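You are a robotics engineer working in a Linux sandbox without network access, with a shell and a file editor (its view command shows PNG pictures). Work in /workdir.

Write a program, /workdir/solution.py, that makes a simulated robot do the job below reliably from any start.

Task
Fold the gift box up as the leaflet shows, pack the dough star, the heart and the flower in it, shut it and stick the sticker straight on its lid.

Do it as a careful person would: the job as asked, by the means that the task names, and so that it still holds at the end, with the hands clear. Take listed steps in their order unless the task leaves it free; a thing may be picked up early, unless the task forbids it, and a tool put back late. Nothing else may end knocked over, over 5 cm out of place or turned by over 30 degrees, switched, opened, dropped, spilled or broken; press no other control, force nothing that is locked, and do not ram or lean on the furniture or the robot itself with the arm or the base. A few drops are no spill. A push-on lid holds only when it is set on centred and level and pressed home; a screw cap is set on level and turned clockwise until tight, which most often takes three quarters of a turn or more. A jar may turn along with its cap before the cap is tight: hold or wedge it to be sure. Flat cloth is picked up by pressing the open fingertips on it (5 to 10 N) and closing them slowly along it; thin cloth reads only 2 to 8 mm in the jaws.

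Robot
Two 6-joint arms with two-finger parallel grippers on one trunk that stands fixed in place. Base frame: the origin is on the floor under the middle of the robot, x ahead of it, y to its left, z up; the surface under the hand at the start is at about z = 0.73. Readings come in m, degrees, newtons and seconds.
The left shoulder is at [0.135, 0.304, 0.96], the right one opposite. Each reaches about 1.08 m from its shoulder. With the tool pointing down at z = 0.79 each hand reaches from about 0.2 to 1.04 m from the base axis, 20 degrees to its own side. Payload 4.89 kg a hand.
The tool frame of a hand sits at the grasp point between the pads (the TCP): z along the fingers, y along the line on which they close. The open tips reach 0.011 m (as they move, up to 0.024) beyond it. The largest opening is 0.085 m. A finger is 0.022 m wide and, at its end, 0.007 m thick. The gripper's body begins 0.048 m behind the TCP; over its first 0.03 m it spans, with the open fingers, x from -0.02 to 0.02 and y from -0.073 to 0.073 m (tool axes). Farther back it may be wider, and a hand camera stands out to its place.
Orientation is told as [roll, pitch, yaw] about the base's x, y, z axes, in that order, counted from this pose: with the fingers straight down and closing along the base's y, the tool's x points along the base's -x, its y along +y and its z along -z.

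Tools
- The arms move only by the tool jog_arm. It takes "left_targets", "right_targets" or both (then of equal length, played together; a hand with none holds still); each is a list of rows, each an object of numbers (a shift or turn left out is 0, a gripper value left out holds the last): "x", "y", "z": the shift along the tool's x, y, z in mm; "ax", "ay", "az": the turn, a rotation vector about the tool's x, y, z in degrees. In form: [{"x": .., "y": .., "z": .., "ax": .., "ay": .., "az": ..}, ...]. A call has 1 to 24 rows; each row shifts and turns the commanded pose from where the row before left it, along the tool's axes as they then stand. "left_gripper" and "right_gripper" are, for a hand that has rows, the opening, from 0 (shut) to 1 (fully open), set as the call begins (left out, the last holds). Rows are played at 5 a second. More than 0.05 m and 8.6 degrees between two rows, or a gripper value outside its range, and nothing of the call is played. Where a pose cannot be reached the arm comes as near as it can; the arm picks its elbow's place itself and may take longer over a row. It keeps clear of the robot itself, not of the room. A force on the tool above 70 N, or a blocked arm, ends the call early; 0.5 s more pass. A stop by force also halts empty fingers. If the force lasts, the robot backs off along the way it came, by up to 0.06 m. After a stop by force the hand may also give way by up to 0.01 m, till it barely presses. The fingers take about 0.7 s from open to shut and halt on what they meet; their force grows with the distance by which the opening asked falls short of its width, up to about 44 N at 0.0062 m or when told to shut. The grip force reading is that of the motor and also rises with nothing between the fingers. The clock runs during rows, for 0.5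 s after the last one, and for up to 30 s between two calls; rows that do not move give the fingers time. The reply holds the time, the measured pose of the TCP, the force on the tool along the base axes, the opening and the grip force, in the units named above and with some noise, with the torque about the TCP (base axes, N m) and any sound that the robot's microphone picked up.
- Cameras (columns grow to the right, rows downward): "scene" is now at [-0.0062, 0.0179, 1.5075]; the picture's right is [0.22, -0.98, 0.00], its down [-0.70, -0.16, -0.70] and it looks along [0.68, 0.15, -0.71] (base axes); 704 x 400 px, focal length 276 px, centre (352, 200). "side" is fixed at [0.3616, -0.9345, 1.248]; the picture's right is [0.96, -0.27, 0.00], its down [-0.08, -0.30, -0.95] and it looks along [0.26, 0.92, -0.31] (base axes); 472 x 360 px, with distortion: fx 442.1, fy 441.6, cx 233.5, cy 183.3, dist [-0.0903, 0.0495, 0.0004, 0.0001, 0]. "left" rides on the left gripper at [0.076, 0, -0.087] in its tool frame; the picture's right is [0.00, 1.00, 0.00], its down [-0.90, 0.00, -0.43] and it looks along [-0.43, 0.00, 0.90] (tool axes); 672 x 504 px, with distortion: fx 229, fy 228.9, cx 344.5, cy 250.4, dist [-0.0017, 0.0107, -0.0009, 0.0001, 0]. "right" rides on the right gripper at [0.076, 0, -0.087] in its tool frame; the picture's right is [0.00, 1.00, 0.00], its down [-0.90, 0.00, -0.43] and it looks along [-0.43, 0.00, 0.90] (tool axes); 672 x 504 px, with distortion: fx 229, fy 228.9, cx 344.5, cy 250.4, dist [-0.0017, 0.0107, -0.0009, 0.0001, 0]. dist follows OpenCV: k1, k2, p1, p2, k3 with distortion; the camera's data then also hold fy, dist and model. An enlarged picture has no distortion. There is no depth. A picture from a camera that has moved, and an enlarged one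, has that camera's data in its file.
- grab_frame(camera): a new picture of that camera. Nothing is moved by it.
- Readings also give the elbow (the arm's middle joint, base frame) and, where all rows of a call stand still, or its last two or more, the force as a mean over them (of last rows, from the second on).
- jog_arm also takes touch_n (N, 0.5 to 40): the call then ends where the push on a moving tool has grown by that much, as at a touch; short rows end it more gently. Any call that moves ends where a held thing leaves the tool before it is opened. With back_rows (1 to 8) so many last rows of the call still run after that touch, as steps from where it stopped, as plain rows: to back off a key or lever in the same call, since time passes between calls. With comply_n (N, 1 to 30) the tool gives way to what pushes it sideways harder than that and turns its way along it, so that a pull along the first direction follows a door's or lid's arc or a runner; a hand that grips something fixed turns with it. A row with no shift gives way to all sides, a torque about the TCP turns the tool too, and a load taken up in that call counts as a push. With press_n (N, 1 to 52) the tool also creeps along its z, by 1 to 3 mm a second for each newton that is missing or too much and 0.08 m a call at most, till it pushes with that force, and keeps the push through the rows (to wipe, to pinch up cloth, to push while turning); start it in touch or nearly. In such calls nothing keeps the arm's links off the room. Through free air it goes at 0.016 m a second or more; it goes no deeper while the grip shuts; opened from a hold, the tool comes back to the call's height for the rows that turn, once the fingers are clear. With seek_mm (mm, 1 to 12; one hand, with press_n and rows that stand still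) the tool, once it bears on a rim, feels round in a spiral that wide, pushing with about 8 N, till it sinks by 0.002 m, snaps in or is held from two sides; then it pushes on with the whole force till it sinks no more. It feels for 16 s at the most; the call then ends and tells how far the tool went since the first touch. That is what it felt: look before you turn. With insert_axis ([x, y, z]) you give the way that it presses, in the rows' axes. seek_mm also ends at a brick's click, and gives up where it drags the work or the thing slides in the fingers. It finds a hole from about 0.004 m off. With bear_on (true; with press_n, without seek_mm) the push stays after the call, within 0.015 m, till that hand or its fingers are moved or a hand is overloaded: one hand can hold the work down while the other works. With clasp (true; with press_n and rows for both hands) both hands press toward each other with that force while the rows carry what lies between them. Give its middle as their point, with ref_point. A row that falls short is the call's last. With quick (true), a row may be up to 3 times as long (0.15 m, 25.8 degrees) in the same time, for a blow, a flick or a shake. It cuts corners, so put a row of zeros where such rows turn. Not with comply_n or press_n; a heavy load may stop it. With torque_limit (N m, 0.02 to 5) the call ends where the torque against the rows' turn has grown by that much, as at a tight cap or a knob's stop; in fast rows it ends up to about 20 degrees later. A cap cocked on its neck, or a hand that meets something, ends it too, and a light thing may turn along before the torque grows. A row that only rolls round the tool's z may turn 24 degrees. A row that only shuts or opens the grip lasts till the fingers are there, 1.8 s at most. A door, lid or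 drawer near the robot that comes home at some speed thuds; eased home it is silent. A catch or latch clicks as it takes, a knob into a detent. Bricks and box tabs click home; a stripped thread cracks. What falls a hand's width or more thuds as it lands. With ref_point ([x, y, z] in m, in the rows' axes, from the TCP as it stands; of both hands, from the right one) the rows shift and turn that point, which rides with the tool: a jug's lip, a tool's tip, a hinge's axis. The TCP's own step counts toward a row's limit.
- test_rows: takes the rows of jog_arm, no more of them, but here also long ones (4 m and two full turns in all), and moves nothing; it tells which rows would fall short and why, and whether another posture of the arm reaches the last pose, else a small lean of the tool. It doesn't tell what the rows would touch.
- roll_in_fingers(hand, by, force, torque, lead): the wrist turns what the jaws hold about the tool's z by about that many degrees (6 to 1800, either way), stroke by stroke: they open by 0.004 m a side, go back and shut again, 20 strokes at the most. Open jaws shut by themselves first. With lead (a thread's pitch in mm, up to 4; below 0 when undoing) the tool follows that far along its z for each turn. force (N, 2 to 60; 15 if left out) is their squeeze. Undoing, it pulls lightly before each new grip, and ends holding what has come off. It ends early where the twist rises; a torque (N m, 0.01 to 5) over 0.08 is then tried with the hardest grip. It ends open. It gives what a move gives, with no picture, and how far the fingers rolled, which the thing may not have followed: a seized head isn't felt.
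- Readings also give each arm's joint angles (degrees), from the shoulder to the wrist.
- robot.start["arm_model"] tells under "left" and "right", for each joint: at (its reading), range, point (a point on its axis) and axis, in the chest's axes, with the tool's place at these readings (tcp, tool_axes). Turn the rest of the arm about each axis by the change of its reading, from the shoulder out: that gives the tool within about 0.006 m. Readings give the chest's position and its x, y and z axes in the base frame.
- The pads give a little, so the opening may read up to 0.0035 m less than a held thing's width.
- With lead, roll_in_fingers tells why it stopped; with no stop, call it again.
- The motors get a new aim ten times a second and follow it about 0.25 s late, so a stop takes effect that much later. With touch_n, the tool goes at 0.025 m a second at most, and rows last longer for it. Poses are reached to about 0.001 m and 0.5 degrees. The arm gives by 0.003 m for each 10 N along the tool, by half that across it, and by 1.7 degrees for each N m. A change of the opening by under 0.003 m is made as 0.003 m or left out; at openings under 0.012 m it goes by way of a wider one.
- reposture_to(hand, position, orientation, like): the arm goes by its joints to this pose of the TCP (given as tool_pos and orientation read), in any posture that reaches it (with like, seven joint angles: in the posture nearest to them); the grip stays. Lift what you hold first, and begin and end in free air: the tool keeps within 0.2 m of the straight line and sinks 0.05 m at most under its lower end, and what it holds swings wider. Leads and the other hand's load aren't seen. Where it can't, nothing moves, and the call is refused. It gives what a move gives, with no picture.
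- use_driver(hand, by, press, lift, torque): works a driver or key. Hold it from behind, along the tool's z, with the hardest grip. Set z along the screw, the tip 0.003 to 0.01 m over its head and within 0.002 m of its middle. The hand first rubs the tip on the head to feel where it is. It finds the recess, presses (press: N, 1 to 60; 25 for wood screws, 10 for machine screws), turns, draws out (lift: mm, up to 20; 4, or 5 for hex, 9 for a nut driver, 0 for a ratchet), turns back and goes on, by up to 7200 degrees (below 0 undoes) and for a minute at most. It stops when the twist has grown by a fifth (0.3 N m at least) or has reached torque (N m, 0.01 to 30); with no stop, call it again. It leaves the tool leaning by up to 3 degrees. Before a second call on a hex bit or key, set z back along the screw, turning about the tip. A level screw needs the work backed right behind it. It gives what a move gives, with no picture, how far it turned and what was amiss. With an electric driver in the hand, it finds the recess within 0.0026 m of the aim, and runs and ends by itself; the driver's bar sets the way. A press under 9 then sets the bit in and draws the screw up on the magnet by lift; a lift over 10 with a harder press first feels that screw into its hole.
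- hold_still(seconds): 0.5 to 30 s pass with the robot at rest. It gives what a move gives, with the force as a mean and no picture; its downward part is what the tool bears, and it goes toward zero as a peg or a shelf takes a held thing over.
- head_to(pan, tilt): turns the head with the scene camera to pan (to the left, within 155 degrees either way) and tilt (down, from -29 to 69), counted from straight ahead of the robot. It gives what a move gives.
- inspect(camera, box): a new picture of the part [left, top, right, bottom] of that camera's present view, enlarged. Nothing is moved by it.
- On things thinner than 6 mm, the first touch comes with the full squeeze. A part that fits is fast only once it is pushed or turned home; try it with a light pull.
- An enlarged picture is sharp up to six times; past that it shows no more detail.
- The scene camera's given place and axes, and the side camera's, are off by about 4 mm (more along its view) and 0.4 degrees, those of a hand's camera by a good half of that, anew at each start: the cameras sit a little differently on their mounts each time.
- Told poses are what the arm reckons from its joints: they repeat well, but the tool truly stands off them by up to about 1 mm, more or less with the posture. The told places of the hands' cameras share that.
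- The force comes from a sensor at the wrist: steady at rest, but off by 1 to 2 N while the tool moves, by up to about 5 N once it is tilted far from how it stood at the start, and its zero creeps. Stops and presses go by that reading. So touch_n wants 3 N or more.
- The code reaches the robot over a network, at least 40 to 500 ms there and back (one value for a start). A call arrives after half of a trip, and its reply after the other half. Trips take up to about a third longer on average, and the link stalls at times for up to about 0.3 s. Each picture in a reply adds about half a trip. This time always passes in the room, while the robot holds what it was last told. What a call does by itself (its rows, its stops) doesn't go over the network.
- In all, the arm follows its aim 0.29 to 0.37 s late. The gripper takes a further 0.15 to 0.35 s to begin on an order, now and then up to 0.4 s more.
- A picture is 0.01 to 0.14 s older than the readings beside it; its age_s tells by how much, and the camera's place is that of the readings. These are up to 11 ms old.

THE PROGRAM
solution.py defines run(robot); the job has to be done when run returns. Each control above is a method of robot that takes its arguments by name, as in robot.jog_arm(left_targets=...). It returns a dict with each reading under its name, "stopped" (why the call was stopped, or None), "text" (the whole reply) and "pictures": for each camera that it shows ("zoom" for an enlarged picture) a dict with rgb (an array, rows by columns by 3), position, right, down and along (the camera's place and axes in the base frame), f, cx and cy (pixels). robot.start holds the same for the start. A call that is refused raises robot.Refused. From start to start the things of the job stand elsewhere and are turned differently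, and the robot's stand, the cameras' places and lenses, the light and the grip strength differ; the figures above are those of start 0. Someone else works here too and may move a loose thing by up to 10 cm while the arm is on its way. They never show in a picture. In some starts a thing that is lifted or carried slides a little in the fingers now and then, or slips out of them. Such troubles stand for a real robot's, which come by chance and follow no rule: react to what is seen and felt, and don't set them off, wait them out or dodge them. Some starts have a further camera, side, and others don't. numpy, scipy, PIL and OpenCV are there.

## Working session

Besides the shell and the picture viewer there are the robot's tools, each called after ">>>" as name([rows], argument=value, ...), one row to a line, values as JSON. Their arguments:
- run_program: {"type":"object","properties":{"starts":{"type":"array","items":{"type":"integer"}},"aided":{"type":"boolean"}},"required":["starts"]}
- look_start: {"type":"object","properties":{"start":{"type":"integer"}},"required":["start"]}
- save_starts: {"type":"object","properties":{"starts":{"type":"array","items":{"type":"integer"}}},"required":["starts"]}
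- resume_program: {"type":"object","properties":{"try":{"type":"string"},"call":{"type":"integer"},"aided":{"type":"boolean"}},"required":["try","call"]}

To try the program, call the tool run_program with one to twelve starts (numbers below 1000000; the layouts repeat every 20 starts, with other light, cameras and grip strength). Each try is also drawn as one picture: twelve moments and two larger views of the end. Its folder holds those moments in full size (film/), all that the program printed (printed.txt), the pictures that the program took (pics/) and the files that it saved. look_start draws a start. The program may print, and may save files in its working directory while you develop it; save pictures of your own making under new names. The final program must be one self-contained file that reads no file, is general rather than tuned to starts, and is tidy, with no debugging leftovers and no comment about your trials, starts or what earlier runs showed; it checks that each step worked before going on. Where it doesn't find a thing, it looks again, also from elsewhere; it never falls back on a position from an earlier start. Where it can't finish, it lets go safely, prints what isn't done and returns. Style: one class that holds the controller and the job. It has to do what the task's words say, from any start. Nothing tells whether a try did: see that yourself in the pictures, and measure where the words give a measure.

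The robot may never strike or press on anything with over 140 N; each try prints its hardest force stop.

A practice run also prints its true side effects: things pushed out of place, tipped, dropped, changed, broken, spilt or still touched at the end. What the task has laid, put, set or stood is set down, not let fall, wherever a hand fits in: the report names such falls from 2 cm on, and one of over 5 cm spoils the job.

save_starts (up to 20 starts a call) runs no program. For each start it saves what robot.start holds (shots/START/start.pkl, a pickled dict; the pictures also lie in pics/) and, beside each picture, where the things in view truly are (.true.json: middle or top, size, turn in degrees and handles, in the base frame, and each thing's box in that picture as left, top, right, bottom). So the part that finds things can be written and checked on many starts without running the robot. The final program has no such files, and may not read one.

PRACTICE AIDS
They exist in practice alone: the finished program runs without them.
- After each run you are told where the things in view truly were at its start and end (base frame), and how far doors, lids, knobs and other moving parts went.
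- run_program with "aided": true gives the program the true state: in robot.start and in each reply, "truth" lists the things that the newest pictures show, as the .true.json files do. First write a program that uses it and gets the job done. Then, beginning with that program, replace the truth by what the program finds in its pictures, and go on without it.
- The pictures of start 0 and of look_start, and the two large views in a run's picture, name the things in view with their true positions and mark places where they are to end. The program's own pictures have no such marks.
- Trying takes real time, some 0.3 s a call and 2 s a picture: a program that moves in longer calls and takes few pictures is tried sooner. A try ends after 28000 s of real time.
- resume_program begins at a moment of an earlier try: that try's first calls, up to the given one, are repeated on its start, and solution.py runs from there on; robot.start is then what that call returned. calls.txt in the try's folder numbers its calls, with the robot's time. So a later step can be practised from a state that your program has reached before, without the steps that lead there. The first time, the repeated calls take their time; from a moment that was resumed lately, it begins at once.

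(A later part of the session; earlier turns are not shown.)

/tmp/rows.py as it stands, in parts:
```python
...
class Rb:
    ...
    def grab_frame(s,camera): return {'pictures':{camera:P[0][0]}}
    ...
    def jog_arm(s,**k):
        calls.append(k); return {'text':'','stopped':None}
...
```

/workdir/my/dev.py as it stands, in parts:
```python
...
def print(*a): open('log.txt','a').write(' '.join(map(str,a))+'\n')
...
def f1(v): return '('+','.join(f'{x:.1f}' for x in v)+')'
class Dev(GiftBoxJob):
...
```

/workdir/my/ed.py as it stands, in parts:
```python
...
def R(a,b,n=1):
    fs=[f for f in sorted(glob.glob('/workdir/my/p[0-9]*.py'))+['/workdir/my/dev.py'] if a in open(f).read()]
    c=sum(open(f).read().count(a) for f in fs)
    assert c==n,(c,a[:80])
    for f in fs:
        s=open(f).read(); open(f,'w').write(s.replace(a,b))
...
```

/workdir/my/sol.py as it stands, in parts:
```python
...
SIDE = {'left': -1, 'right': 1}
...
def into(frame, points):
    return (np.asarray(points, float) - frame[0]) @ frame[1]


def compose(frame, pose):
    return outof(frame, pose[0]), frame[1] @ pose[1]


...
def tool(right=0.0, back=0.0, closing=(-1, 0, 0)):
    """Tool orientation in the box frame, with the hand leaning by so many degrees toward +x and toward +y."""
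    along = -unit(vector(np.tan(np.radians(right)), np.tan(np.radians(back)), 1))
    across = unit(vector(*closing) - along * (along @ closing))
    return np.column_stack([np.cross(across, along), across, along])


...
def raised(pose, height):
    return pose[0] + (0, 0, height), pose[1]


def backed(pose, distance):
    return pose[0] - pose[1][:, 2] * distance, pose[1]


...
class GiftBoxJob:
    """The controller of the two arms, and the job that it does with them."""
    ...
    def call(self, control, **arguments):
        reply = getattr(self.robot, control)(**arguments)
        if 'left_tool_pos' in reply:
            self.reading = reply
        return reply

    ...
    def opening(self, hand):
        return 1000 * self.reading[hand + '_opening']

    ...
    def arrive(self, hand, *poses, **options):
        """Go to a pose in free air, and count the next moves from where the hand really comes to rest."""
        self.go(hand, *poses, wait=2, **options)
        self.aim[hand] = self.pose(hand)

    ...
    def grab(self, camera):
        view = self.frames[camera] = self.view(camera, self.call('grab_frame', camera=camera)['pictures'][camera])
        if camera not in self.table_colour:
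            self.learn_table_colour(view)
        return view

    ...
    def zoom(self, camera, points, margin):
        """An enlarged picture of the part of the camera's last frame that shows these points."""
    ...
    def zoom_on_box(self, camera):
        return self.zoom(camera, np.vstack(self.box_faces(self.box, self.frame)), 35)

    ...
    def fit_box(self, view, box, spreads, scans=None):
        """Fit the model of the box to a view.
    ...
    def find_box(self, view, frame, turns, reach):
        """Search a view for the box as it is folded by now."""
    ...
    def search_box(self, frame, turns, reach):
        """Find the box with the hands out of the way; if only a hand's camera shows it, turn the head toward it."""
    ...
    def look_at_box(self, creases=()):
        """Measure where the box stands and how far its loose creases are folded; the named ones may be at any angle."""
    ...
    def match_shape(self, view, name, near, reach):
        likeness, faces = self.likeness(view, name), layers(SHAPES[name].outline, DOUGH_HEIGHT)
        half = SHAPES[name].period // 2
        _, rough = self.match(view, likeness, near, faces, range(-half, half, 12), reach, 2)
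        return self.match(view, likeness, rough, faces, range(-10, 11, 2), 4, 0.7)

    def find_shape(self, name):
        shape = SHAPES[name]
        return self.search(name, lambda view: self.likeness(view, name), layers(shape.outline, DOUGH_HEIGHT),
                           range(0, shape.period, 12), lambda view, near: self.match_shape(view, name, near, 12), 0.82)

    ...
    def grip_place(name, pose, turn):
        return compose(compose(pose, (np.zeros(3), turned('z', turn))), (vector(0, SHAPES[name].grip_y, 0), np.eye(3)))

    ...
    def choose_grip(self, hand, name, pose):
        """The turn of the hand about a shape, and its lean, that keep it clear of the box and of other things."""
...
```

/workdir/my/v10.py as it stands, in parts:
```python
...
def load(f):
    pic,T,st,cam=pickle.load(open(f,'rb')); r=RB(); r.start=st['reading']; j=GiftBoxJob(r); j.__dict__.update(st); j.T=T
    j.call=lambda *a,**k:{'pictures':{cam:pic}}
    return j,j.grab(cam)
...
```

```bash
cd /workdir; cut -c1-250 runs/088_start45/log.txt
```

```text
ask52.2 t492.80 o52.2 f0.0 [0.5, 0.0, 1.1] 
ask48.9 t494.50 o48.6 f0.1 [0.2, 0.5, 1.3] 
ask45.6 t496.40 o53.9 f1.4 [-0.5, 0.2, 0.8] stopped in row 1 (left hand): the held thing left the tool; the commanded pose is now the measured one
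t: 496.4
left_tool_pos: [0.7233, 0.2749, 0.7604]
left_orientation: [0.1, -23.8, -5.2]
left_ft_force: [-0.5, 0.2, 0.8]
left_ft_torque: [0.0, 0.01, 0.03]
left_opening: 0.0539
left_gripper_force: 1.4
left_joint angles: [0.3, 41.0, 0.0, 109.0, 173.7, 88.2, -4.5]
left_elbow: [0.339, 0.4121, 1.2808]
right_tool_pos: [0.4799, -0.5799, 1.054]
right_orientation: [-0.2, -0.1, 0.0]
right_ft_force: [0.3, -0.1, 0.1]
right_ft_torque: [0.0, 0.03, 0.01]
right_opening: 0.0
right_gripper_force: 24.7
right_joint angles: [-38.1, -7.3, 0.0, 110.0, 102.8, 90.1, -38.1]
right_elbow: [0.0219, -0.381, 1.3819]
left joints allow a turn about the tool's z of: [170.0, -180.0]
chest position: [0.0, 0.0, 0.96]
chest axes: [[1.0, 0.0, 0.0], [0.0, 1.0, 0.0], [0.0, 0.0, 1.0]]
head pan, tilt: [3.1, 52.9]
stopped in row 1 (left hand): the held thing left the tool; the commanded pose is now the measured one
['stopped', 'text', 'every row is in reach', 'truth', 'pictures']
['stopped', 'text', 'taken', 'truth', 'pictures']
None taken
None taken
None taken
None taken
None taken
None taken
None taken
None taken
None taken
None taken
None taken
None taken
None taken
None taken
None taken
None taken
None taken
None taken
None taken
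None taken
None taken
None taken
```

```bash
cd /workdir; cat > my/v21.py <<'E'
import cv2,numpy as np,glob,sys,json
d=glob.glob(f'runs/{int(sys.argv[1]):03d}_*')[0]
ts=[l.split() for l in open(d+'/calls.txt')]
ts=[float(l[1]) for l in ts if l[3]=='grab_frame']
fs=sorted(glob.glob(d+'/pics/*_left.png'))[1:]
ts=ts[-len(fs):]
o=[]
for f,t in zip(fs,ts):
    g=cv2.imread(f)[...,2].astype(float); row=g[350:356].mean(0)
    th=(row[335:355].mean()+row[:].min())/2
    b=row>th; c=344; l=c; r=c
    while b[l]: l-=1
    while b[r]: r+=1
    L=l+(th-row[l])/(row[l+1]-row[l]); R=r-(th-row[r])/(row[r-1]-row[r])
    age=json.load(open(f[:-3]+'json')).get('age_s',0)
    o.append((t-age,R-L))
print(' '.join(f'{t:.2f}:{w:.1f}' for t,w in o))
E
python3 my/v21.py 88; tail -26 runs/088_start45/calls.txt | tr '\n' ';'; ls runs/088_start45/pics | head -12
```

```text
496.56:101.6 496.68:101.6 496.76:101.6 496.87:101.8 496.98:101.7 497.08:101.7 497.16:101.7 497.27:101.7 497.38:101.8 497.48:101.7 497.55:101.7 497.65:101.7 497.76:101.7 497.77:101.7 497.88:101.7 497.99:101.7 498.05:101.7 498.16:101.7 498.26:101.8 498.37:101.7 498.47:101.7
247 492.8 s jog_arm;248 494.5 s jog_arm;249 496.4 s jog_arm;250 496.5 s test_rows;251 496.6 s grab_frame;252 496.6 s grab_frame;253 496.7 s grab_frame;254 496.8 s grab_frame;255 496.9 s grab_frame;256 497.0 s grab_frame;257 497.1 s grab_frame;258 497.2 s grab_frame;259 497.3 s grab_frame;260 497.4 s grab_frame;261 497.5 s grab_frame;262 497.6 s grab_frame;263 497.7 s grab_frame;264 497.8 s grab_frame;265 497.8 s grab_frame;266 497.9 s grab_frame;267 498.0 s grab_frame;268 498.1 s grab_frame;269 498.2 s grab_frame;270 498.3 s grab_frame;271 498.4 s grab_frame;272 498.5 s grab_frame;292_left.json
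292_left.png
293_left.json
293_left.png
294_left.json
294_left.png
295_left.json
295_left.png
296_left.json
296_left.png
297_left.json
297_left.png
```

```bash
cd /workdir; python3 - <<'E'
import cv2,numpy as np,glob
def w(im):
    b=im.astype(float); m=(np.log(b[...,0]+4)-np.log(b[...,2]+4))>0.5
    cols=m.sum(0)>2; x=np.flatnonzero(cols); return x.max()-x.min()+1
for f in sorted(glob.glob('runs/087_start45/pics/*zoom.png')):
    im=cv2.imread(f); print(f[-12:],im.shape,round(w(im)*150/im.shape[1],1))
fs=sorted(glob.glob('runs/088_start45/pics/*_left.png'))
a=np.mean([cv2.imread(f)[230:350,270:420] for f in fs],axis=0).astype('u1'); a=cv2.resize(a,None,fx=6,fy=6,interpolation=cv2.INTER_CUBIC); print(w(a)/6)
E
```

```text
287_zoom.png (506, 672, 3) 85.9
289_zoom.png (506, 672, 3) 89.3
291_zoom.png (506, 672, 3) 88.4
294_zoom.png (506, 672, 3) 87.1
300_zoom.png (506, 672, 3) 82.6
302_zoom.png (506, 672, 3) 88.6
304_zoom.png (506, 672, 3) 85.3
309_zoom.png (506, 672, 3) 82.4
311_zoom.png (506, 672, 3) 88.2
314_zoom.png (506, 672, 3) 82.4
319_zoom.png (506, 672, 3) 78.6
321_zoom.png (506, 672, 3) 82.4
323_zoom.png (506, 672, 3) 82.6
91.0
```

```bash
cd /workdir; cat > my/v22.py <<'E'
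import cv2,numpy as np,glob,sys
def w(im):
    b=cv2.GaussianBlur(im.astype(float),(0,0),1.5); m=(np.log(b[...,0]+4)-np.log(b[...,2]+4))>1.0
    cols=m.sum(0)>6; x=np.flatnonzero(cols); return x.max()-x.min()+1
for r in sys.argv[1:]:
    d=glob.glob(f'runs/{int(r):03d}_*')[0]
    print(r,[round(w(im)*150/im.shape[1],1) for f in sorted(glob.glob(d+'/pics/*zoom.png')) for im in [cv2.imread(f)]])
    fs=sorted(glob.glob(d+'/pics/*_left.png'))[-4:]
    if fs:
        a=np.mean([cv2.imread(f)[230:350,270:420] for f in fs],axis=0).astype('u1'); a=cv2.resize(a,None,fx=4.48,fy=4.48,interpolation=cv2.INTER_CUBIC); print(w(a)/4.48)
E
python3 my/v22.py 87 88
```

```text
87 [np.float64(84.8), np.float64(85.3), np.float64(87.1), np.float64(84.2), np.float64(81.7), np.float64(82.8), np.float64(82.4), np.float64(81.7), np.float64(84.8), np.float64(79.2), np.float64(77.5), np.float64(78.6), np.float64(79.0)]
88 []
89.06249999999999
```

```bash
cd /workdir; python3 - <<'E'
import cv2,numpy as np,glob
z=sorted(glob.glob('runs/087_start45/pics/*zoom.png'))
fs=sorted(glob.glob('runs/088_start45/pics/*_left.png'))[2:]
a=np.mean([cv2.imread(f) for f in fs],axis=0).astype('u1')
import json; j=json.load(open(z[0][:-3]+'json')); print(j)
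s=j['f']/229; M=np.array([[s,0,j['cx']-344.5*s],[0,s,j['cy']-250.4*s]])
j2=json.load(open(fs[0][:-3]+'json')); print(j2); s=j['f']/j2['f']; M=np.array([[s,0,j['cx']-j2['cx']*s],[0,s,j['cy']-j2['cy']*s]])
a=cv2.warpAffine(a,M,(672,506),flags=cv2.INTER_CUBIC)
ims=[cv2.imread(z[2]),a,cv2.imread(z[4]),cv2.imread(z[10])]
o=np.vstack([i[150:400] for i in ims])
for x in range(100,600,25): cv2.line(o,(x,0),(x,1000),(0,0,255) if x%100==0 else (200,200,200),1)
cv2.imwrite('my/a.png',o)
E
```

```text
{'position': [0.619, 0.2837, 0.8092], 'right': [0.0818, 0.9966, -0.0046], 'down': [0.6516, -0.05, 0.7569], 'along': [0.7541, -0.0649, -0.6535], 'f': 963.3, 'cx': 333.9, 'cy': 85.8, 'age_s': 0.04}
{'position': [0.6187, 0.2842, 0.8094], 'right': [0.088, 0.9961, -0.0002], 'down': [0.6511, -0.0574, 0.7568], 'along': [0.7539, -0.0668, -0.6536], 'f': 229.0, 'cx': 344.5, 'cy': 250.4, 'fy': 228.9, 'dist': [-0.0017, 0.0107, -0.0009, 0.0001, 0], 'model': 'radial', 'age_s': 0.018}
```

View /workdir/my/a.png

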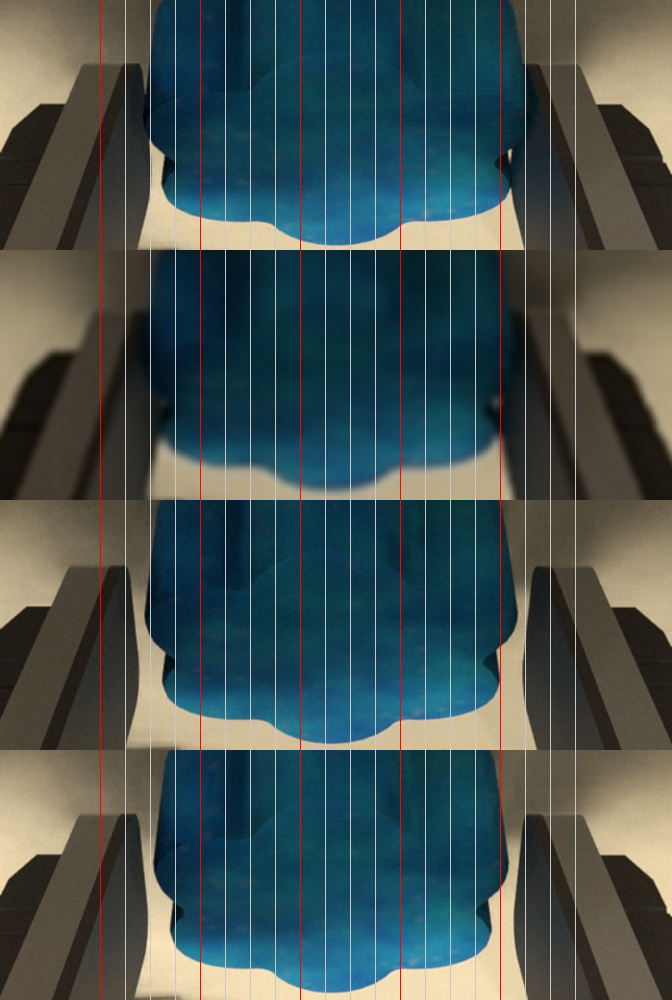

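```bash
cd /workdir; cat > my/x_dough.py <<'E'
import numpy as np
def run(robot):
    def P(*a): open('log.txt','a').write(' '.join(map(str,a))+'\n')
    H='left'
    def show(tag,r):
        P(tag,f"t{r['t']:.2f} o{1000*r[H+'_opening']:.1f} f{r[H+'_gripper_force']}",r[H+'_ft_force'],r['stopped'] or '')
    def grip(o):
        r=robot.jog_arm(left_targets=[{'x':0.0}]*5,left_gripper=o/85); show(f'ask{o:.1f}',r)
    grip(52.2); grip(48.9)
    r=robot.jog_arm(left_targets=[{'x':1.2}],left_gripper=45.6/85); show('ask45.6',r)
    for i in range(22):
        r=robot.grab_frame(camera='left')
    show('hold',robot.hold_still(seconds=0.5))
E
cp my/x_dough.py solution.py
```

```text
(no output)
```

>>> resume_program(try="085_start45", call=246)

```text
start 45: the program ran to its end; ended at 500 s after 26 calls; force stops 0; side effects: none; picture: runs/089_start45/film.png
truly, at the start (base frame, m): gift box middle [0.457, 0.064, 0.731], turned -92.0 degrees; dough star middle [0.463, 0.375, 0.739], turned -78.0 degrees; gift box inside top [0.461, 0.064, 0.733], turned -92.0 degrees; heart middle [0.582, 0.286, 0.739], turned 91.0 degrees; flower middle [0.731, 0.275, 0.739], turned -64.0 degrees; sticker middle [0.618, -0.226, 0.805], turned -92.0 degrees; sticker feeder middle [0.678, -0.227, 0.767], turned -92.0 degrees; dough bead middle [0.56, 0.485, 0.748], turned 90.0 degrees; gift box right lid wing middle [0.622, -0.037, 0.731], turned to 0.0 degrees (shut 90.0, open 0.0); gift box right back ear middle [0.536, -0.047, 0.731], turned to 0.0 degrees (shut 90.0, open 0.0); tail knob middle [0.66, 0.485, 0.747], turned -90.0 degrees; dough bead middle [0.48, 0.6, 0.748], turned 90.0 degrees; gift box right inner wall middle [0.452, -0.113, 0.731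], turned to 0.0 degrees (shut 90.0, open 0.0); leg piece middle [0.479, 0.499, 0.735], turned 25.0 degrees; gift box right wall top middle [0.453, -0.082, 0.731], turned to 0.0 degrees (shut 90.0, open 0.0); gift box right outer wall middle [0.454, -0.052, 0.731], turned to -0.0 degrees (shut 90.0, open 0.0)
truly, at the end (base frame, m): gift box middle [0.429, 0.062, 0.731], turned -89.0 degrees; dough star middle [0.458, 0.109, 0.742], turned -83.0 degrees; gift box inside top [0.433, 0.062, 0.733], turned -89.0 degrees; heart middle [0.407, 0.068, 0.742], turned 94.0 degrees; flower middle [0.731, 0.274, 0.739], turned -65.0 degrees; sticker middle [0.618, -0.226, 0.805], turned -92.0 degrees; tail knob middle [0.66, 0.485, 0.747], turned -90.0 degrees; dough bead middle [0.56, 0.485, 0.748], turned 90.0 degrees; gift box leaflet middle [0.891, 0.03, 0.863], turned -90.0 degrees; gift box left lid wing middle [0.467, 0.141, 0.843], turned to 87.5 degrees (shut 90.0, open 0.0); yellow two-by-three brick middle [0.479, -0.547, 0.742], turned 90.0 degrees; gift box back wall middle [0.486, 0.063, 0.759], turned to 89.3 degrees (shut 90.0, open 0.0); gift box left outer wall middle [0.428, 0.151, 0.759], turned to 89.5 degrees (shut 90.0, open 0.0); white two-by-two brick middle [0.543, -0.541, 0.742], turned 90.0 degrees; gift box left wall top middle [0.428, 0.147, 0.787], turned to 82.6 degrees (shut 90.0, open 0.0); gift box left inner wall middle [0.428, 0.143, 0.76], turned to 96.6 degrees (shut 90.0, open 0.0)
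truly, parts that move: gift box right lid wing turns from 90 (shut) to 0 (open) degrees: 0 at the start, 0 to 0 on the way, 0 at the end; gift box right back ear turns from 90 (shut) to 0 (open) degrees: 0 at the start, 0 to 0 on the way, 0 at the end; gift box right inner wall turns from 90 (shut) to 0 (open) degrees: 0 at the start, 0 to 0 on the way, 0 at the end; gift box right wall top turns from 90 (shut) to 0 (open) degrees: 0 at the start, 0 to 0 on the way, 0 at the end; gift box right outer wall turns from 90 (shut) to 0 (open) degrees: -0 at the start, -0 to -0 on the way, -0 at the end; gift box left lid wing turns from 90 (shut) to 0 (open) degrees: 87.5 at the start, 87.5 to 87.5 on the way, 87.5 at the end; gift box back wall turns from 90 (shut) to 0 (open) degrees: 89.3 at the start, 89.3 to 89.3 on the way, 89.3 at the end; gift box left outer wall turns from 90 (shut) to 0 (open) degrees: 89.5 at the start, 89.5 to 89.5 on the way, 89.5 at the end
```

```bash
cd /workdir; cut -c1-250 runs/089_start45/log.txt; python3 my/v21.py 89
```

```text
ask52.2 t492.80 o52.2 f0.0 [0.5, 0.0, 1.1] 
ask48.9 t494.50 o48.6 f0.1 [0.2, 0.5, 1.3] 
ask45.6 t496.60 o45.8 f0.1 [-0.5, 0.7, 0.7] stopped in row 1 (left hand): the held thing left the tool; the commanded pose is now the measured one
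hold t499.80 o45.8 f0.1 [0.1, 0.5, 0.7] 
496.75:101.6 496.85:101.5 496.86:101.5 496.97:101.5 497.07:101.6 497.17:101.5 497.28:101.5 497.38:101.5 497.48:101.5 497.56:101.5 497.67:101.5 497.78:101.5 497.86:101.5 497.96:101.5 498.07:101.5 498.17:101.5 498.28:101.5 498.38:101.5 498.46:101.5 498.56:101.6 498.57:101.5
```

```bash
cd /workdir; sed -i "s/left_targets=\[{'x':1.2}\],/left_targets=[{'x':0.0}],right_targets=[{'x':20.0}],/" my/x_dough.py; cp my/x_dough.py solution.py
```

```text
(no output)
```

>>> resume_program(try="085_start45", call=246)

```text
start 45: the program ran to its end; ended at 499 s after 26 calls; force stops 0; side effects: none; picture: runs/090_start45/film.png
truly, at the start (base frame, m): gift box middle [0.457, 0.064, 0.731], turned -92.0 degrees; dough star middle [0.463, 0.375, 0.739], turned -78.0 degrees; gift box inside top [0.461, 0.064, 0.733], turned -92.0 degrees; heart middle [0.582, 0.286, 0.739], turned 91.0 degrees; flower middle [0.731, 0.275, 0.739], turned -64.0 degrees; sticker middle [0.618, -0.226, 0.805], turned -92.0 degrees; sticker feeder middle [0.678, -0.227, 0.767], turned -92.0 degrees; dough bead middle [0.56, 0.485, 0.748], turned 90.0 degrees; gift box right lid wing middle [0.622, -0.037, 0.731], turned to 0.0 degrees (shut 90.0, open 0.0); gift box right back ear middle [0.536, -0.047, 0.731], turned to 0.0 degrees (shut 90.0, open 0.0); tail knob middle [0.66, 0.485, 0.747], turned -90.0 degrees; dough bead middle [0.48, 0.6, 0.748], turned 90.0 degrees; gift box right inner wall middle [0.452, -0.113, 0.731], turned to 0.0 degrees (shut 90.0, open 0.0); leg piece middle [0.479, 0.499, 0.735], turned 25.0 degrees; gift box right wall top middle [0.453, -0.082, 0.731], turned to 0.0 degrees (shut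 90.0, open 0.0); gift box right outer wall middle [0.454, -0.052, 0.731], turned to -0.0 degrees (shut 90.0, open 0.0)
truly, at the end (base frame, m): gift box middle [0.429, 0.062, 0.731], turned -89.0 degrees; dough star middle [0.458, 0.109, 0.742], turned -83.0 degrees; gift box inside top [0.433, 0.062, 0.733], turned -89.0 degrees; heart middle [0.407, 0.068, 0.742], turned 94.0 degrees; flower middle [0.731, 0.274, 0.739], turned -65.0 degrees; sticker middle [0.618, -0.226, 0.805], turned -92.0 degrees; tail knob middle [0.66, 0.485, 0.747], turned -90.0 degrees; dough bead middle [0.56, 0.485, 0.748], turned 90.0 degrees; gift box leaflet middle [0.891, 0.03, 0.863], turned -90.0 degrees; gift box left lid wing middle [0.467, 0.141, 0.843], turned to 87.5 degrees (shut 90.0, open 0.0); yellow two-by-three brick middle [0.479, -0.547, 0.742], turned 90.0 degrees; gift box back wall middle [0.486, 0.063, 0.759], turned to 89.3 degrees (shut 90.0, open 0.0); gift box left outer wall middle [0.428, 0.151, 0.759], turned to 89.5 degrees (shut 90.0, open 0.0); gift box left wall top middle [0.428, 0.147, 0.787], turned to 82.6 degrees (shut 90.0, open 0.0); gift box left inner wall middle [0.428, 0.143, 0.76], turned to 96.6 degrees (shut 90.0, open 0.0); white two-by-two brick middle [0.543, -0.541, 0.742], turned 90.0 degrees
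truly, parts that move: gift box right lid wing turns from 90 (shut) to 0 (open) degrees: 0 at the start, 0 to 0 on the way, 0 at the end; gift box right back ear turns from 90 (shut) to 0 (open) degrees: 0 at the start, 0 to 0 on the way, 0 at the end; gift box right inner wall turns from 90 (shut) to 0 (open) degrees: 0 at the start, 0 to 0 on the way, 0 at the end; gift box right wall top turns from 90 (shut) to 0 (open) degrees: 0 at the start, 0 to 0 on the way, 0 at the end; gift box right outer wall turns from 90 (shut) to 0 (open) degrees: -0 at the start, -0 to -0 on the way, -0 at the end; gift box left lid wing turns from 90 (shut) to 0 (open) degrees: 87.5 at the start, 87.5 to 87.5 on the way, 87.5 at the end; gift box back wall turns from 90 (shut) to 0 (open) degrees: 89.3 at the start, 89.3 to 89.3 on the way, 89.3 at the end; gift box left outer wall turns from 90 (shut) to 0 (open) degrees: 89.5 at the start, 89.5 to 89.5 on the way, 89.5 at the end
```

```bash
cd /workdir; cut -c1-250 runs/090_start45/log.txt; python3 my/v21.py 90
```

```text
ask52.2 t492.80 o52.2 f0.0 [0.5, 0.0, 1.1] 
ask48.9 t494.50 o48.6 f0.1 [0.2, 0.5, 1.3] 
ask45.6 t495.90 o43.0 f22.1 [1.1, -0.5, 1.6] 
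hold t499.00 o45.8 f0.1 [-0.1, 0.3, 0.4] 
495.96:94.9 496.08:121.6 496.18:121.3 496.26:121.4 496.37:121.4 496.47:110.3 496.57:101.5 496.67:101.6 496.78:101.6 496.88:101.6 496.95:101.6 497.06:101.6 497.17:101.6 497.28:101.6 497.35:101.6 497.36:101.6 497.56:101.6 497.57:101.6 497.68:101.6 497.78:101.6 497.86:101.5
```

```bash
cd /workdir; cat > my/x_dough.py <<'E'
import numpy as np
def run(robot):
    def P(*a): open('log.txt','a').write(' '.join(map(str,a))+'\n')
    H='left'; T=[robot.start['t']]
    def grip(o):
        r=robot.jog_arm(left_targets=[{'x':0.0}]*5,left_gripper=o/85); dt=r['t']-T[0]; T[0]=r['t']; return r,dt
    def hold():
        r=robot.hold_still(seconds=0.5); T[0]=r['t']; return r
    grip(52.2); o=47.8; out=[]; ev=0
    while ev<3 and o>41:
        r0,_=grip(o+3.6); r,dt=grip(o); h=hold(); h2=hold()
        e=bool(r['stopped']) or dt>2.0
        out.append(f"{o:.1f}[{1000*r0[H+'_opening']:.1f}>{1000*r[H+'_opening']:.1f},{1000*h[H+'_opening']:.1f} f{r[H+'_gripper_force']},{h[H+'_gripper_force']},{h2[H+'_gripper_force']} dt{dt:.1f}{' EVENT' if e else ''}]")
        if e: ev+=1; P(*out); out=[]
        o-=0.25
    P(*out)
E
cp my/x_dough.py solution.py; grep -H "pick_up.*left the tool" runs/*/log.txt | cut -c1-110; grep -h "^\[1[678]\] pack" runs/*/log.txt | cut -c1-22 | sort | uniq -c
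```

```text
runs/047_start10/log.txt:   #165 pick_up:1043 L(-394.9,203.2,8.7) F(-0.7,0.0,-2.1) o47.2 stopped in row 5 (lef
runs/047_start10/log.txt:   #166 pick_up:1043 L(-394.9,203.1,8.3) F(-0.8,-0.4,-2.2) o47.6 stopped in row 1 (le
runs/047_start10/log.txt:   #167 pick_up:1043 L(-394.9,203.1,8.9) F(-0.9,-0.2,-2.1) o47.2 stopped in row 1 (le
runs/051_start2/log.txt:   #183 pick_up:1073 L(-379.7,-6.8,8.2) F(-1.7,1.0,-0.8) o47.2 stopped in row 5 (left 
runs/051_start2/log.txt:   #184 pick_up:1073 L(-379.5,-7.1,8.6) F(-1.4,1.0,-0.6) o46.4 stopped in row 1 (left 
runs/053_start0/log.txt:   #179 pick_up:1100 L(-382.7,23.7,8.5) F(-1.2,-0.8,0.1) o46.0 stopped in row 5 (left 
runs/053_start0/log.txt:   #274 pick_up:1100 L(-329.9,269.8,5.6) F(-0.2,-1.4,0.1) o48.0 stopped in row 5 (left
runs/053_start4/log.txt:   #228 pick_up:1100 L(-271.8,12.3,8.8) F(-2.1,-1.1,0.7) o45.1 stopped in row 5 (left 
runs/053_start6/log.txt:   #197 pick_up:1100 L(-221.3,297.1,6.3) F(-0.3,0.2,-0.6) o55.9 stopped in row 5 (left
runs/055_start12/log.txt:   #216 pick_up:1107 L(-277.8,284.4,8.0) F(0.7,-1.5,-0.5) o44.0 stopped in row 5 (lef
runs/055_start8/log.txt:   #242 pick_up:1107 L(-299.3,99.7,8.7) F(0.4,0.6,1.1) o44.9 stopped in row 5 (left ha
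runs/055_start9/log.txt:   #171 pick_up:1107 L(-302.8,26.7,8.4) F(0.4,-0.8,0.4) o44.8 stopped in row 5 (left h
runs/055_start9/log.txt:   #174 pick_up:1107 L(-302.9,27.6,8.2) F(0.2,-0.8,0.8) o44.0 stopped in row 5 (left h
runs/055_start9/log.txt:   #175 pick_up:1107 L(-302.8,27.5,8.4) F(0.1,-0.8,0.5) o47.6 stopped in row 1 (left h
runs/055_start9/log.txt:   #176 pick_up:1107 L(-303.7,27.3,8.5) F(0.1,-0.0,0.3) o43.5 stopped in row 1 (left h
runs/055_start9/log.txt:   #177 pick_up:1107 L(-302.7,27.4,8.6) F(0.5,-0.3,0.2) o52.4 stopped in row 1 (left h
runs/055_start9/log.txt:   #202 pick_up:1107 L(-303.8,31.6,8.6) F(0.5,-0.0,0.3) o51.9 stopped in row 5 (left h
runs/058_start16/log.txt:   #173 pick_up:1107 L(-264.4,163.8,8.2) F(-0.5,-0.5,-0.5) o49.6 stopped in row 5 (le
runs/058_start19/log.txt:   #208 pick_up:1107 L(-330.9,330.1,6.0) F(0.5,1.5,-1.0) o55.1 stopped in row 5 (left
runs/066_start23/log.txt:   #225 pick_up:1110 L(-303.3,349.2,8.6) F(-0.6,0.0,-0.4) o45.1 stopped in row 5 (lef
runs/066_start27/log.txt:   #229 pick_up:1110 L(-169.2,222.8,9.3) F(-0.5,-0.1,1.1) o41.6 stopped in row 5 (lef
runs/067_start22/log.txt:   #231 pick_up:1119 L(-355.6,215.5,5.5) F(0.2,0.8,-0.2) o48.8 stopped in row 5 (left
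runs/067_start22/log.txt:   #235 pick_up:1119 L(-355.5,215.4,6.1) F(0.0,0.7,0.1) o47.3 stopped in row 5 (left 
runs/067_start24/log.txt:   #175 pick_up:1119 L(-295.7,168.5,9.8) F(0.2,-0.4,2.9) o43.2 stopped in row 5 (left
runs/067_start25/log.txt:   #171 pick_up:1119 L(-314.6,26.5,8.1) F(0.6,-1.7,1.1) o49.6 stopped in row 5 (left 
runs/067_start25/log.txt:   #225 pick_up:1119 L(-211.2,300.9,8.4) F(0.5,-1.3,1.1) o47.6 stopped in row 5 (left
runs/067_start26/log.txt:   #202 pick_up:1119 L(-196.0,315.8,6.0) F(-0.3,0.5,1.0) o48.3 stopped in row 5 (left
runs/067_start28/log.txt:   #229 pick_up:1119 L(-305.0,105.8,8.1) F(-0.0,-0.6,-0.7) o44.9 stopped in row 5 (le
runs/067_start32/log.txt:   #223 pick_up:1119 L(-291.9,274.4,8.7) F(0.3,0.4,-1.2) o49.5 stopped in row 5 (left
runs/068_start28/log.txt:   #204 pick_up:1119 L(-318.4,193.8,8.3) F(-0.2,-0.6,-0.7) o60.7 stopped in row 5 (le
runs/070_start33/log.txt:   #297 pick_up:1121 L(-253.0,61.2,8.3) F(0.4,-1.4,-0.2) o54.5 stopped in row 5 (left
      4 [16] pack the flower #
      4 [16] pack the heart #1
      1 [16] pack the heart #2
      4 [16] pack the star #15
     16 [16] pack the star #16
      1 [16] pack the star #17
      2 [16] pack the star #18
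      1 [16] pack the star #19
      4 [16] pack the star #20
      1 [16] pack the star #21
      5 [17] pack the flower #
     17 [17] pack the heart #1
     11 [17] pack the heart #2
     28 [18] pack the flower #
```

>>> resume_program(try="085_start45", call=246)

```text
start 45: the program ran to its end; ended at 645 s after 113 calls; force stops 0; side effects: home flower broken; home flower is still touched; picture: runs/091_start45/film.png
truly, at the start (base frame, m): gift box middle [0.457, 0.064, 0.731], turned -92.0 degrees; dough star middle [0.463, 0.375, 0.739], turned -78.0 degrees; gift box inside top [0.461, 0.064, 0.733], turned -92.0 degrees; heart middle [0.582, 0.286, 0.739], turned 91.0 degrees; flower middle [0.731, 0.275, 0.739], turned -64.0 degrees; sticker middle [0.618, -0.226, 0.805], turned -92.0 degrees; sticker feeder middle [0.678, -0.227, 0.767], turned -92.0 degrees; dough bead middle [0.56, 0.485, 0.748], turned 90.0 degrees; gift box right lid wing middle [0.622, -0.037, 0.731], turned to 0.0 degrees (shut 90.0, open 0.0); gift box right back ear middle [0.536, -0.047, 0.731], turned to 0.0 degrees (shut 90.0, open 0.0); tail knob middle [0.66, 0.485, 0.747], turned -90.0 degrees; dough bead middle [0.48, 0.6, 0.748], turned 90.0 degrees; gift box right inner wall middle [0.452, -0.113, 0.731], turned to 0.0 degrees (shut 90.0, open 0.0); leg piece middle [0.479, 0.499, 0.735], turned 25.0 degrees; gift box right wall top middle [0.453, -0.082, 0.731], turned to 0.0 degrees (shut 90.0, open 0.0); gift box right outer wall middle [0.454, -0.052, 0.731], turned to -0.0 degrees (shut 90.0, open 0.0)
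truly, at the end (base frame, m): gift box middle [0.429, 0.062, 0.731], turned -89.0 degrees; dough star middle [0.458, 0.109, 0.742], turned -83.0 degrees; gift box inside top [0.433, 0.062, 0.733], turned -89.0 degrees; heart middle [0.407, 0.068, 0.742], turned 94.0 degrees; flower middle [0.732, 0.274, 0.739], turned -65.0 degrees; sticker middle [0.618, -0.226, 0.805], turned -92.0 degrees; tail knob middle [0.66, 0.485, 0.747], turned -90.0 degrees; dough bead middle [0.56, 0.485, 0.748], turned 90.0 degrees; gift box leaflet middle [0.891, 0.03, 0.863], turned -90.0 degrees; gift box left lid wing middle [0.467, 0.141, 0.843], turned to 87.5 degrees (shut 90.0, open 0.0); yellow two-by-three brick middle [0.479, -0.547, 0.742], turned 90.0 degrees; gift box back wall middle [0.486, 0.063, 0.759], turned to 89.3 degrees (shut 90.0, open 0.0); gift box left outer wall middle [0.428, 0.151, 0.759], turned to 89.5 degrees (shut 90.0, open 0.0); white two-by-two brick middle [0.543, -0.541, 0.742], turned 90.0 degrees; gift box left wall top middle [0.428, 0.147, 0.787], turned to 82.6 degrees (shut 90.0, open 0.0); gift box left inner wall middle [0.428, 0.143, 0.76], turned to 96.6 degrees (shut 90.0, open 0.0)
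truly, parts that move: gift box right lid wing turns from 90 (shut) to 0 (open) degrees: 0 at the start, 0 to 0 on the way, 0 at the end; gift box right back ear turns from 90 (shut) to 0 (open) degrees: 0 at the start, 0 to 0 on the way, 0 at the end; gift box right inner wall turns from 90 (shut) to 0 (open) degrees: 0 at the start, 0 to 0 on the way, 0 at the end; gift box right wall top turns from 90 (shut) to 0 (open) degrees: 0 at the start, 0 to 0 on the way, 0 at the end; gift box right outer wall turns from 90 (shut) to 0 (open) degrees: -0 at the start, -0 to -0 on the way, -0 at the end; gift box left lid wing turns from 90 (shut) to 0 (open) degrees: 87.5 at the start, 87.5 to 87.5 on the way, 87.5 at the end; gift box back wall turns from 90 (shut) to 0 (open) degrees: 89.3 at the start, 89.3 to 89.3 on the way, 89.3 at the end; gift box left outer wall turns from 90 (shut) to 0 (open) degrees: 89.5 at the start, 89.5 to 89.5 on the way, 89.5 at the end
```

```bash
cd /workdir; cat runs/091_start45/log.txt | sed 's/\] /]\n/g'
```

```text
47.8[52.2>47.9,47.9 f0.0,0.1,0.0 dt1.8]
47.5[50.8>47.9,47.9 f0.1,0.1,0.2 dt1.6]
47.3[50.8>47.3,47.3 f1.3,0.9,0.1 dt1.6]
47.0[51.1>47.3,47.3 f0.2,0.5,0.1 dt1.7]
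46.8[50.4>47.3,47.3 f0.1,0.1,0.0 dt1.7]
46.5[50.4>46.9,46.9 f0.8,1.1,1.2 dt1.6]
46.3[49.7>47.3,47.3 f0.8,0.5,1.4 dt1.6]
46.0[50.0>46.5,46.5 f1.5,1.7,1.4 dt1.7]
45.8[49.3>46.5,46.5 f0.0,0.0,0.1 dt1.9 EVENT]
45.5[49.3>45.1,45.1 f0.1,0.1,0.1 dt1.6]
45.3[49.3>45.1,45.1 f0.1,0.0,0.1 dt1.6]
45.0[48.3>45.1,45.1 f0.0,0.2,0.1 dt1.6]
44.8[48.3>45.1,45.1 f0.0,0.0,0.2 dt1.7]
44.5[48.3>44.8,44.8 f1.1,1.0,0.8 dt1.6]
44.3[47.6>44.8,44.8 f1.0,0.5,1.0 dt1.6]
44.0[47.9>44.4,44.4 f1.3,1.3,0.8 dt1.6]
43.8[47.3>44.8,44.8 f1.3,0.6,0.8 dt1.6]
43.5[47.6>44.1,44.1 f0.9,1.8,1.2 dt1.7]
43.3[47.3>44.1,44.1 f1.7,1.9,2.2 dt1.6]
43.0[46.9>43.7,43.7 f2.2,2.8,2.3 dt1.6]
42.8[46.5>43.7,43.7 f2.7,3.0,1.9 dt1.7]
42.5[46.5>43.7,43.7 f2.5,2.6,2.8 dt1.6]
42.3[46.5>43.7,43.7 f2.4,2.5,3.3 dt1.6]
42.0[46.5>43.7,43.7 f3.1,3.2,2.6 dt2.0]
41.8[46.5>45.5,42.0 f0.0,0.9,1.4 dt2.3 EVENT]
41.5[45.1>42.3,42.3 f0.6,0.9,0.9 dt1.6]
41.3[45.1>42.0,42.0 f1.4,1.3,1.7 dt1.7]
41.0[44.8>41.6,41.6 f2.0,2.1,2.3 dt1.6]
```

```bash
cd /workdir; python3 - <<'E'
import glob
for d in sorted(glob.glob('runs/073_*')+glob.glob('runs/085_*')):
    L=[l.split() for l in open(d+'/calls.txt')]
    t=[float(l[1]) for l in L]; n=[l[3] for l in L]; out=[]; i=1
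    while i<len(n)-3:
        if n[i:i+3]==['hold_still']*3:
            j=i-1
            while n[j]=='jog_arm': j-=1
            if n[j]=='grab_frame': out.append('\n    '); k=j+2
            else: k=j+1
            if n[j]!='inspect': out.append('('+' '.join(f'{t[m]-t[m-1]:.1f}' for m in range(k,i))+')')
            i+=3
        else: i+=1
    print(d[5:],''.join(out).replace('\n    ',' | '))
E
```

```text
073_start34  | (2.3 2.0 2.4) | (2.4 2.0 2.0) | (2.6 2.0 2.0)
073_start35  | (2.2 1.7 2.2)(2.0 1.8 1.9) | (2.2 1.8 2.4 0.9)(2.1 1.8 1.8)(2.2 1.7 1.8) | (2.2 1.7 1.8)
073_start36  | (2.3 1.9 2.3) | (2.3 1.9 1.9)(2.3 1.9 1.9) | (2.3 1.9 1.9)
073_start39  | (2.3 1.8 2.0) | (2.2 1.8 1.9)(2.3 1.8 2.3 1.7) | (2.2 1.9 1.8)
073_start42  | (2.3 2.0 2.2) | (2.3 1.9 1.9) | (2.4 1.8 1.9)
073_start43  | (2.3 1.7 1.6 0.9)(2.1 1.7 2.1) | (2.1 1.7 1.8) | (2.1 1.7 1.7)
073_start47  | (2.2 1.9 1.4 1.4) | (2.3 1.8 1.8)(2.0 1.8 1.8) | (2.2 1.9 1.8)
073_start49  | (2.2 1.9 2.3) | (2.3 1.8 1.9) | (2.3 1.8 1.9)
073_start51  | (2.4 1.9 2.1 1.2)(2.1 1.9 2.2 1.2) | (2.3 2.0 1.9) | (2.1 2.0 2.0)
073_start52  | (2.3 1.9 2.4) | (2.5 1.9 2.0) | (2.5 1.9 2.2 1.1)(2.3 2.0 1.9)(2.3 1.9 1.9)
073_start53  | (2.1 1.7 2.2) | (2.1 1.8 1.7) | (2.1 1.7 2.2)
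073_start58  | (2.4 2.0 2.4) | (2.4 2.0 2.1 1.1) | (2.4 2.0 2.1 1.2)(2.3 2.0 2.0)(2.4 2.0 2.0)(2.1 2.0 2.0)
085_start40  | (2.3 1.9 2.2) | (2.3 1.9 1.8) | (2.3 1.8 1.9)
085_start41  | (2.2 1.8 2.1 1.0) | (2.2 1.9 1.8 1.0) | (2.2 1.9 2.0 1.0)(2.0 1.8 1.9)(2.2 1.8 1.8)
085_start44  | (2.1 1.7 2.1) | (2.1 1.7 1.8) | (2.1 1.7 2.2 1.0)(2.1 1.7 1.7)(2.0 1.7 1.7)
085_start45  | (2.0 1.6 2.1) | (2.0 1.6 1.6) | (2.1 1.6 2.0 0.8)(1.9 1.6 1.6)(2.0 1.6 2.0 0.8)(2.1 1.6 1.6)
085_start46  | (2.1 1.7 1.7 0.9) | (2.1 1.7 1.7) | (2.1 1.8 1.8 0.9)(2.1 1.7 1.7)(2.1 1.7 1.7)
085_start48  | (2.1 1.7 2.1) | (2.1 1.7 1.8) | (2.1 1.8 1.7)
085_start50 
085_start57  | (2.1 1.7 2.1) | (2.6 1.7 1.7) | (2.1 1.7 1.8)
085_start67  | (2.2 1.9 2.3) | (2.2 1.9 1.9) | (2.4 2.0 2.0 1.1)(2.0 1.9 1.9)
085_start71 
085_start72 
085_start73  | (2.3 1.9 2.1) | (2.3 1.9 1.9) | (2.3 1.9 1.9)
```

```bash
cd /workdir; cat my/d; for d in runs/081_*; do echo $d; grep -c "drag:7.*" $d/log.txt; grep -i "stopped\|end #\|Letting" $d/log.txt | cut -c1-210; done; cat my/ed.py; diff <(sed -n '/def drag/,/def is_placed/p' my/final_v1.py) <(sed -n '/def drag/,/def is_placed/p' my/final_v2.py)
```

```text
#!/usr/bin/env python3
# d [run]: drag summary
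import sys,glob,re,os
os.chdir('/workdir/runs'); n=int(sys.argv[1]) if len(sys.argv)>1 else int(sorted(os.listdir('.'))[-1][:3])
for d in sorted(glob.glob(f'{n:03d}_*'),key=lambda d:int(d.split('start')[1])):
    L=open(d+'/log.txt').read().split('\n')
    print(d,'drags',sum('drag:732' in l for l in L),[l[:40] for l in L if l.startswith(('end','FAIL','Lett'))])
    for l in L:
        if 'drag:739' in l and ('stopped' in l or '-v' in sys.argv): print(l[:230])
runs/081_start11
16
   #7 drag:739 L(-46.1,-46.5,4.2) F(0.9,0.8,3.5) o10.0 R(23.3,135.6,2.9) F(-1.1,-0.6,1.4) o0.0 stopped in row 5 (left hand): the force on the tool passed its limit at 70 N (the readings are from after the stop)
end #31 t=75 
runs/081_start32
28
end #52 t=145 
runs/081_start52
24
end #45 t=115 
runs/081_start6
4
end #10 t=19 
import glob
def R(a,b,n=1):
    fs=[f for f in sorted(glob.glob('/workdir/my/p[0-9]*.py'))+['/workdir/my/dev.py'] if a in open(f).read()]
    c=sum(open(f).read().count(a) for f in fs)
    assert c==n,(c,a[:80])
    for f in fs:
        s=open(f).read(); open(f,'w').write(s.replace(a,b))
def M(name,new):
    "replace a whole method"
    import re
    fs=[f for f in sorted(glob.glob('/workdir/my/p[0-9]*.py')) if f'    def {name}(' in open(f).read()]
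    assert len(fs)==1,(name,fs); s=open(fs[0]).read(); a=s.index(f'\n    def {name}(')+1
    m=re.search(r'\n\n(    def |    @|    # ---|\ndef )',s[a:]); b=a+m.start()+1 if m else len(s)
    open(fs[0],'w').write(s[:a]+new.strip('\n')+'\n'+s[b:] if new else s[:a-1]+s[b:])
13c13
<         paths = {hand: [compose(self.edge, (vector(*point, 0), turned('z', slant) @ tool(SIDE[hand] * 10)))
---
>         paths = {hand: [compose(self.edge, (vector(*point, 0), turned('z', slant) @ tool(SIDE[hand] * 10, -3)))
24c24
<                   step=15, wait=1)
---
>                   step=15, wait=1, touch_n=15)
```

```bash
cd /workdir; python3 - <<'E'
import sys; sys.path.insert(0,'my')
from ed import *
R("tool(SIDE[hand] * 10, -3)))","tool(SIDE[hand] * 10)))")
R("step=15, wait=1, touch_n=15)","step=15, wait=1, touch_n=35)")
R('''        self.search_box(self.table_top, range(0, 360, 4), 380)
        self.look_at_box()
''','''        self.search_box(self.table_top, range(0, 360, 4), 380)
        if self.edge is None:
            self.gauge_head_camera()
        self.look_at_box()
''')
R('''    def find_edge(self, view):
''','''    def gauge_head_camera(self):
        """The head camera's place is least sure along its view; the size at which it shows the blank corrects that."""
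        view = self.zoom_on_box('scene')
        apparent, quality = self.fit_box(view, self.box, {'x': 30, 'y': 30, 'z': 20, 'yaw': 5})
        if quality > 0.5:
            along = view['pose'][1][:, 2]
            shift = along * (self.box['z'] - apparent['z']) / along[2]
            self.scene_correction = compose((shift, np.eye(3)), self.scene_correction)
            self.grab('scene')

    def find_edge(self, view):
''')
E
my/mk last=1 >/dev/null; cat > my/v20.py <<'E'
import sys,json,pickle,glob; sys.path.insert(0,'my')
from sol import *
from multiprocessing import Pool
def one(d):
    d+='/pics/'
    def pic(n):
        j=json.load(open(d+n+'.json')); j['rgb']=cv2.imread(d+n+'.png')[...,::-1].copy(); return j
    class Rb:
        start=dict(left_tool_pos=[.48,.58,1.054],right_tool_pos=[.48,-.58,1.054],left_orientation=[0,0,0],right_orientation=[0,0,0],left_elbow=[0.1,.45,1.38],right_elbow=[.1,-.45,1.38])
        def grab_frame(s,camera): return dict(pictures=dict(scene=pic('002_scene')))
        def inspect(s,**k): return dict(pictures=dict(zoom=pic('003_zoom')))
    J=GiftBoxJob(Rb()); v=J.grab('scene'); J.find_box(v,J.table_top,range(0,360,4),380)
    q0=J.fit_box(J.zoom_on_box('scene'),J.box,{'x':10,'y':10,'yaw':5},{})[1]
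    J.gauge_head_camera()
    q1=J.fit_box(J.zoom_on_box('scene'),J.box,{'x':10,'y':10,'yaw':5},{})[1]
    return f'{d[5:16]} q {q0:.2f}->{q1:.2f} shift {np.round(J.scene_correction[0])}'
if __name__=='__main__':
    cv2.setNumThreads(1)
    print(*Pool(4).map(one,sorted(glob.glob('runs/073_*')+glob.glob('runs/085_*'))),sep='\n')
E
nproc; python3 my/v20.py
```

```text
2
073_start34 q 0.76->0.80 shift [-8.  1.  9.]
073_start35 q 0.86->0.83 shift [-3.  0.  3.]
073_start36 q 0.82->0.81 shift [-1. -0.  1.]
073_start39 q 0.86->0.84 shift [-4. -0.  4.]
073_start42 q 0.80->0.82 shift [-10.  -1.  10.]
073_start43 q 0.84->0.82 shift [-1. -0.  1.]
073_start47 q 0.74->0.80 shift [ 3. -0. -3.]
073_start49 q 0.84->0.83 shift [-5. -0.  5.]
073_start51 q 0.83->0.79 shift [-4. -0.  6.]
073_start52 q 0.85->0.82 shift [-2.  0.  2.]
073_start53 q 0.87->0.84 shift [-2.  0.  3.]
073_start58 q 0.83->0.84 shift [ 0.  0. -0.]
085_start40 q 0.82->0.80 shift [-6. -2.  6.]
085_start41 q 0.84->0.85 shift [-8. -0.  9.]
085_start44 q 0.81->0.84 shift [-6. -0.  8.]
085_start45 q 0.86->0.83 shift [-2. -0.  3.]
085_start46 q 0.72->0.81 shift [ 4.  1. -4.]
085_start48 q 0.84->0.82 shift [-5. -1.  5.]
085_start50 q 0.51->0.80 shift [ 10.  -0. -11.]
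085_start57 q 0.82->0.84 shift [-7. -1.  8.]
085_start67 q 0.85->0.84 shift [-6. -0.  6.]
085_start71 q 0.74->0.80 shift [-9.  1. 13.]
085_start72 q 0.79->0.81 shift [ 1. -0. -1.]
085_start73 q 0.85->0.84 shift [-1.  0.  1.]
```

```bash
cd /workdir; python3 - <<'E'
import sys; sys.path.insert(0,'my')
from ed import *
R("        if self.edge is None:\n            self.gauge_head_camera()","        if max(self.box[name] for name in PANELS) < 3:\n            self.gauge_head_camera()")
E
cat > my/x.py <<'E'

CONTACT={'star':54.2,'heart':50.2,'flower':47.7}
def experiment(s,name):
    pose=s.find_shape(name); x,y,_=into(s.frame,pose[0]); hand='left' if x<0 else 'right'
    turn,lean,spot=s.choose_grip(hand,name,pose); shape=SHAPES[name]
    for height in (110,40):
        s.arrive(hand,raised(s.grasp(s.grip_place(name,pose,turn),lean),height),opening=shape.opening+20)
        quality,pose=s.match_shape(s.grab(hand),name,pose,16)
    grasp=s.grasp(s.grip_place(name,pose,turn),lean)
    s.go(hand,raised(grasp,28),grasp,step=15,wait=1)
    def grip(o):
        t=s.reading['t']; r=GiftBoxJob.call(s,'jog_arm',**{hand+'_targets':[{'x':0.0}]*5,hand+'_gripper':o/85}); s.calls+=1
        return r,r['t']-t
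    def F(): return np.mean([s.call('hold_still',seconds=0.5)[hand+'_gripper_force'] for _ in range(3)])
    def where():
        s.call('test_rows',**{hand+'_targets':[{'x':0.0}]}); r=s.robot.inspect(camera=hand,box=[270,230,420,350]); s.calls+=1
        t=r['truth']; t=t.get('things',t) if isinstance(t,dict) else t
        e=[e for e in t if e['name'].endswith(name)]
        return (into(s.pose(hand),1000*np.array(e[0]['centre'])),e[0].get('tilt',0)) if e else (np.full(3,np.nan),0)
    o=CONTACT[name]; grip(o+7); out=[]; lifted=0
    while True:
        _,d0=grip(o+3.6); r,dt=grip(o); f=F(); e=bool(r['stopped'])
        out.append(f"{o:.1f}@{s.opening(hand):.1f}:{f:.1f}"+(f'+{dt-d0:.1f}s' if dt-d0>0.25 else '')+(' EVENT' if e else ''))
        if e or f>2.2 or o<CONTACT[name]-6: break
        if f>0.45 and not lifted:
            lifted=1; a=where(); up=raised(grasp,20)
            s.arrive(hand,up); f1_=F(); s.arrive(hand,raised(grasp,30),backed(raised(grasp,30),-0),(up[0]+(-60,0,10),up[1]),up); f2=F(); b=where()
            out.append(f'[lift {f1_:.1f} {f2:.1f} slip{f1(b[0]-a[0])} t{b[1]:.0f}]')
            s.go(hand,grasp,step=8,wait=1)
        o-=0.5 if name=='star' else 0.35
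    print('LAD',name,*out)
    grip(shape.opening+15); s.go(hand,raised(grasp,30),raised(grasp,150))
def steps(s):
    st=GiftBoxJob.steps(s)[:2]
    return st+[(n,partial(experiment,s,n)) for n in SHAPES]
Dev.steps=steps
E
my/mk x; sed -i 's/drag:732/self.go(XX/' /dev/null; grep -n "touch_n=4\|touch_n=35" solution.py
```

```text
744:        self.go('left', raised(paths['left'][0], -15), touch_n=4)
752:                  step=15, wait=1, touch_n=35)sed: couldn't edit /dev/null: not a regular file
```

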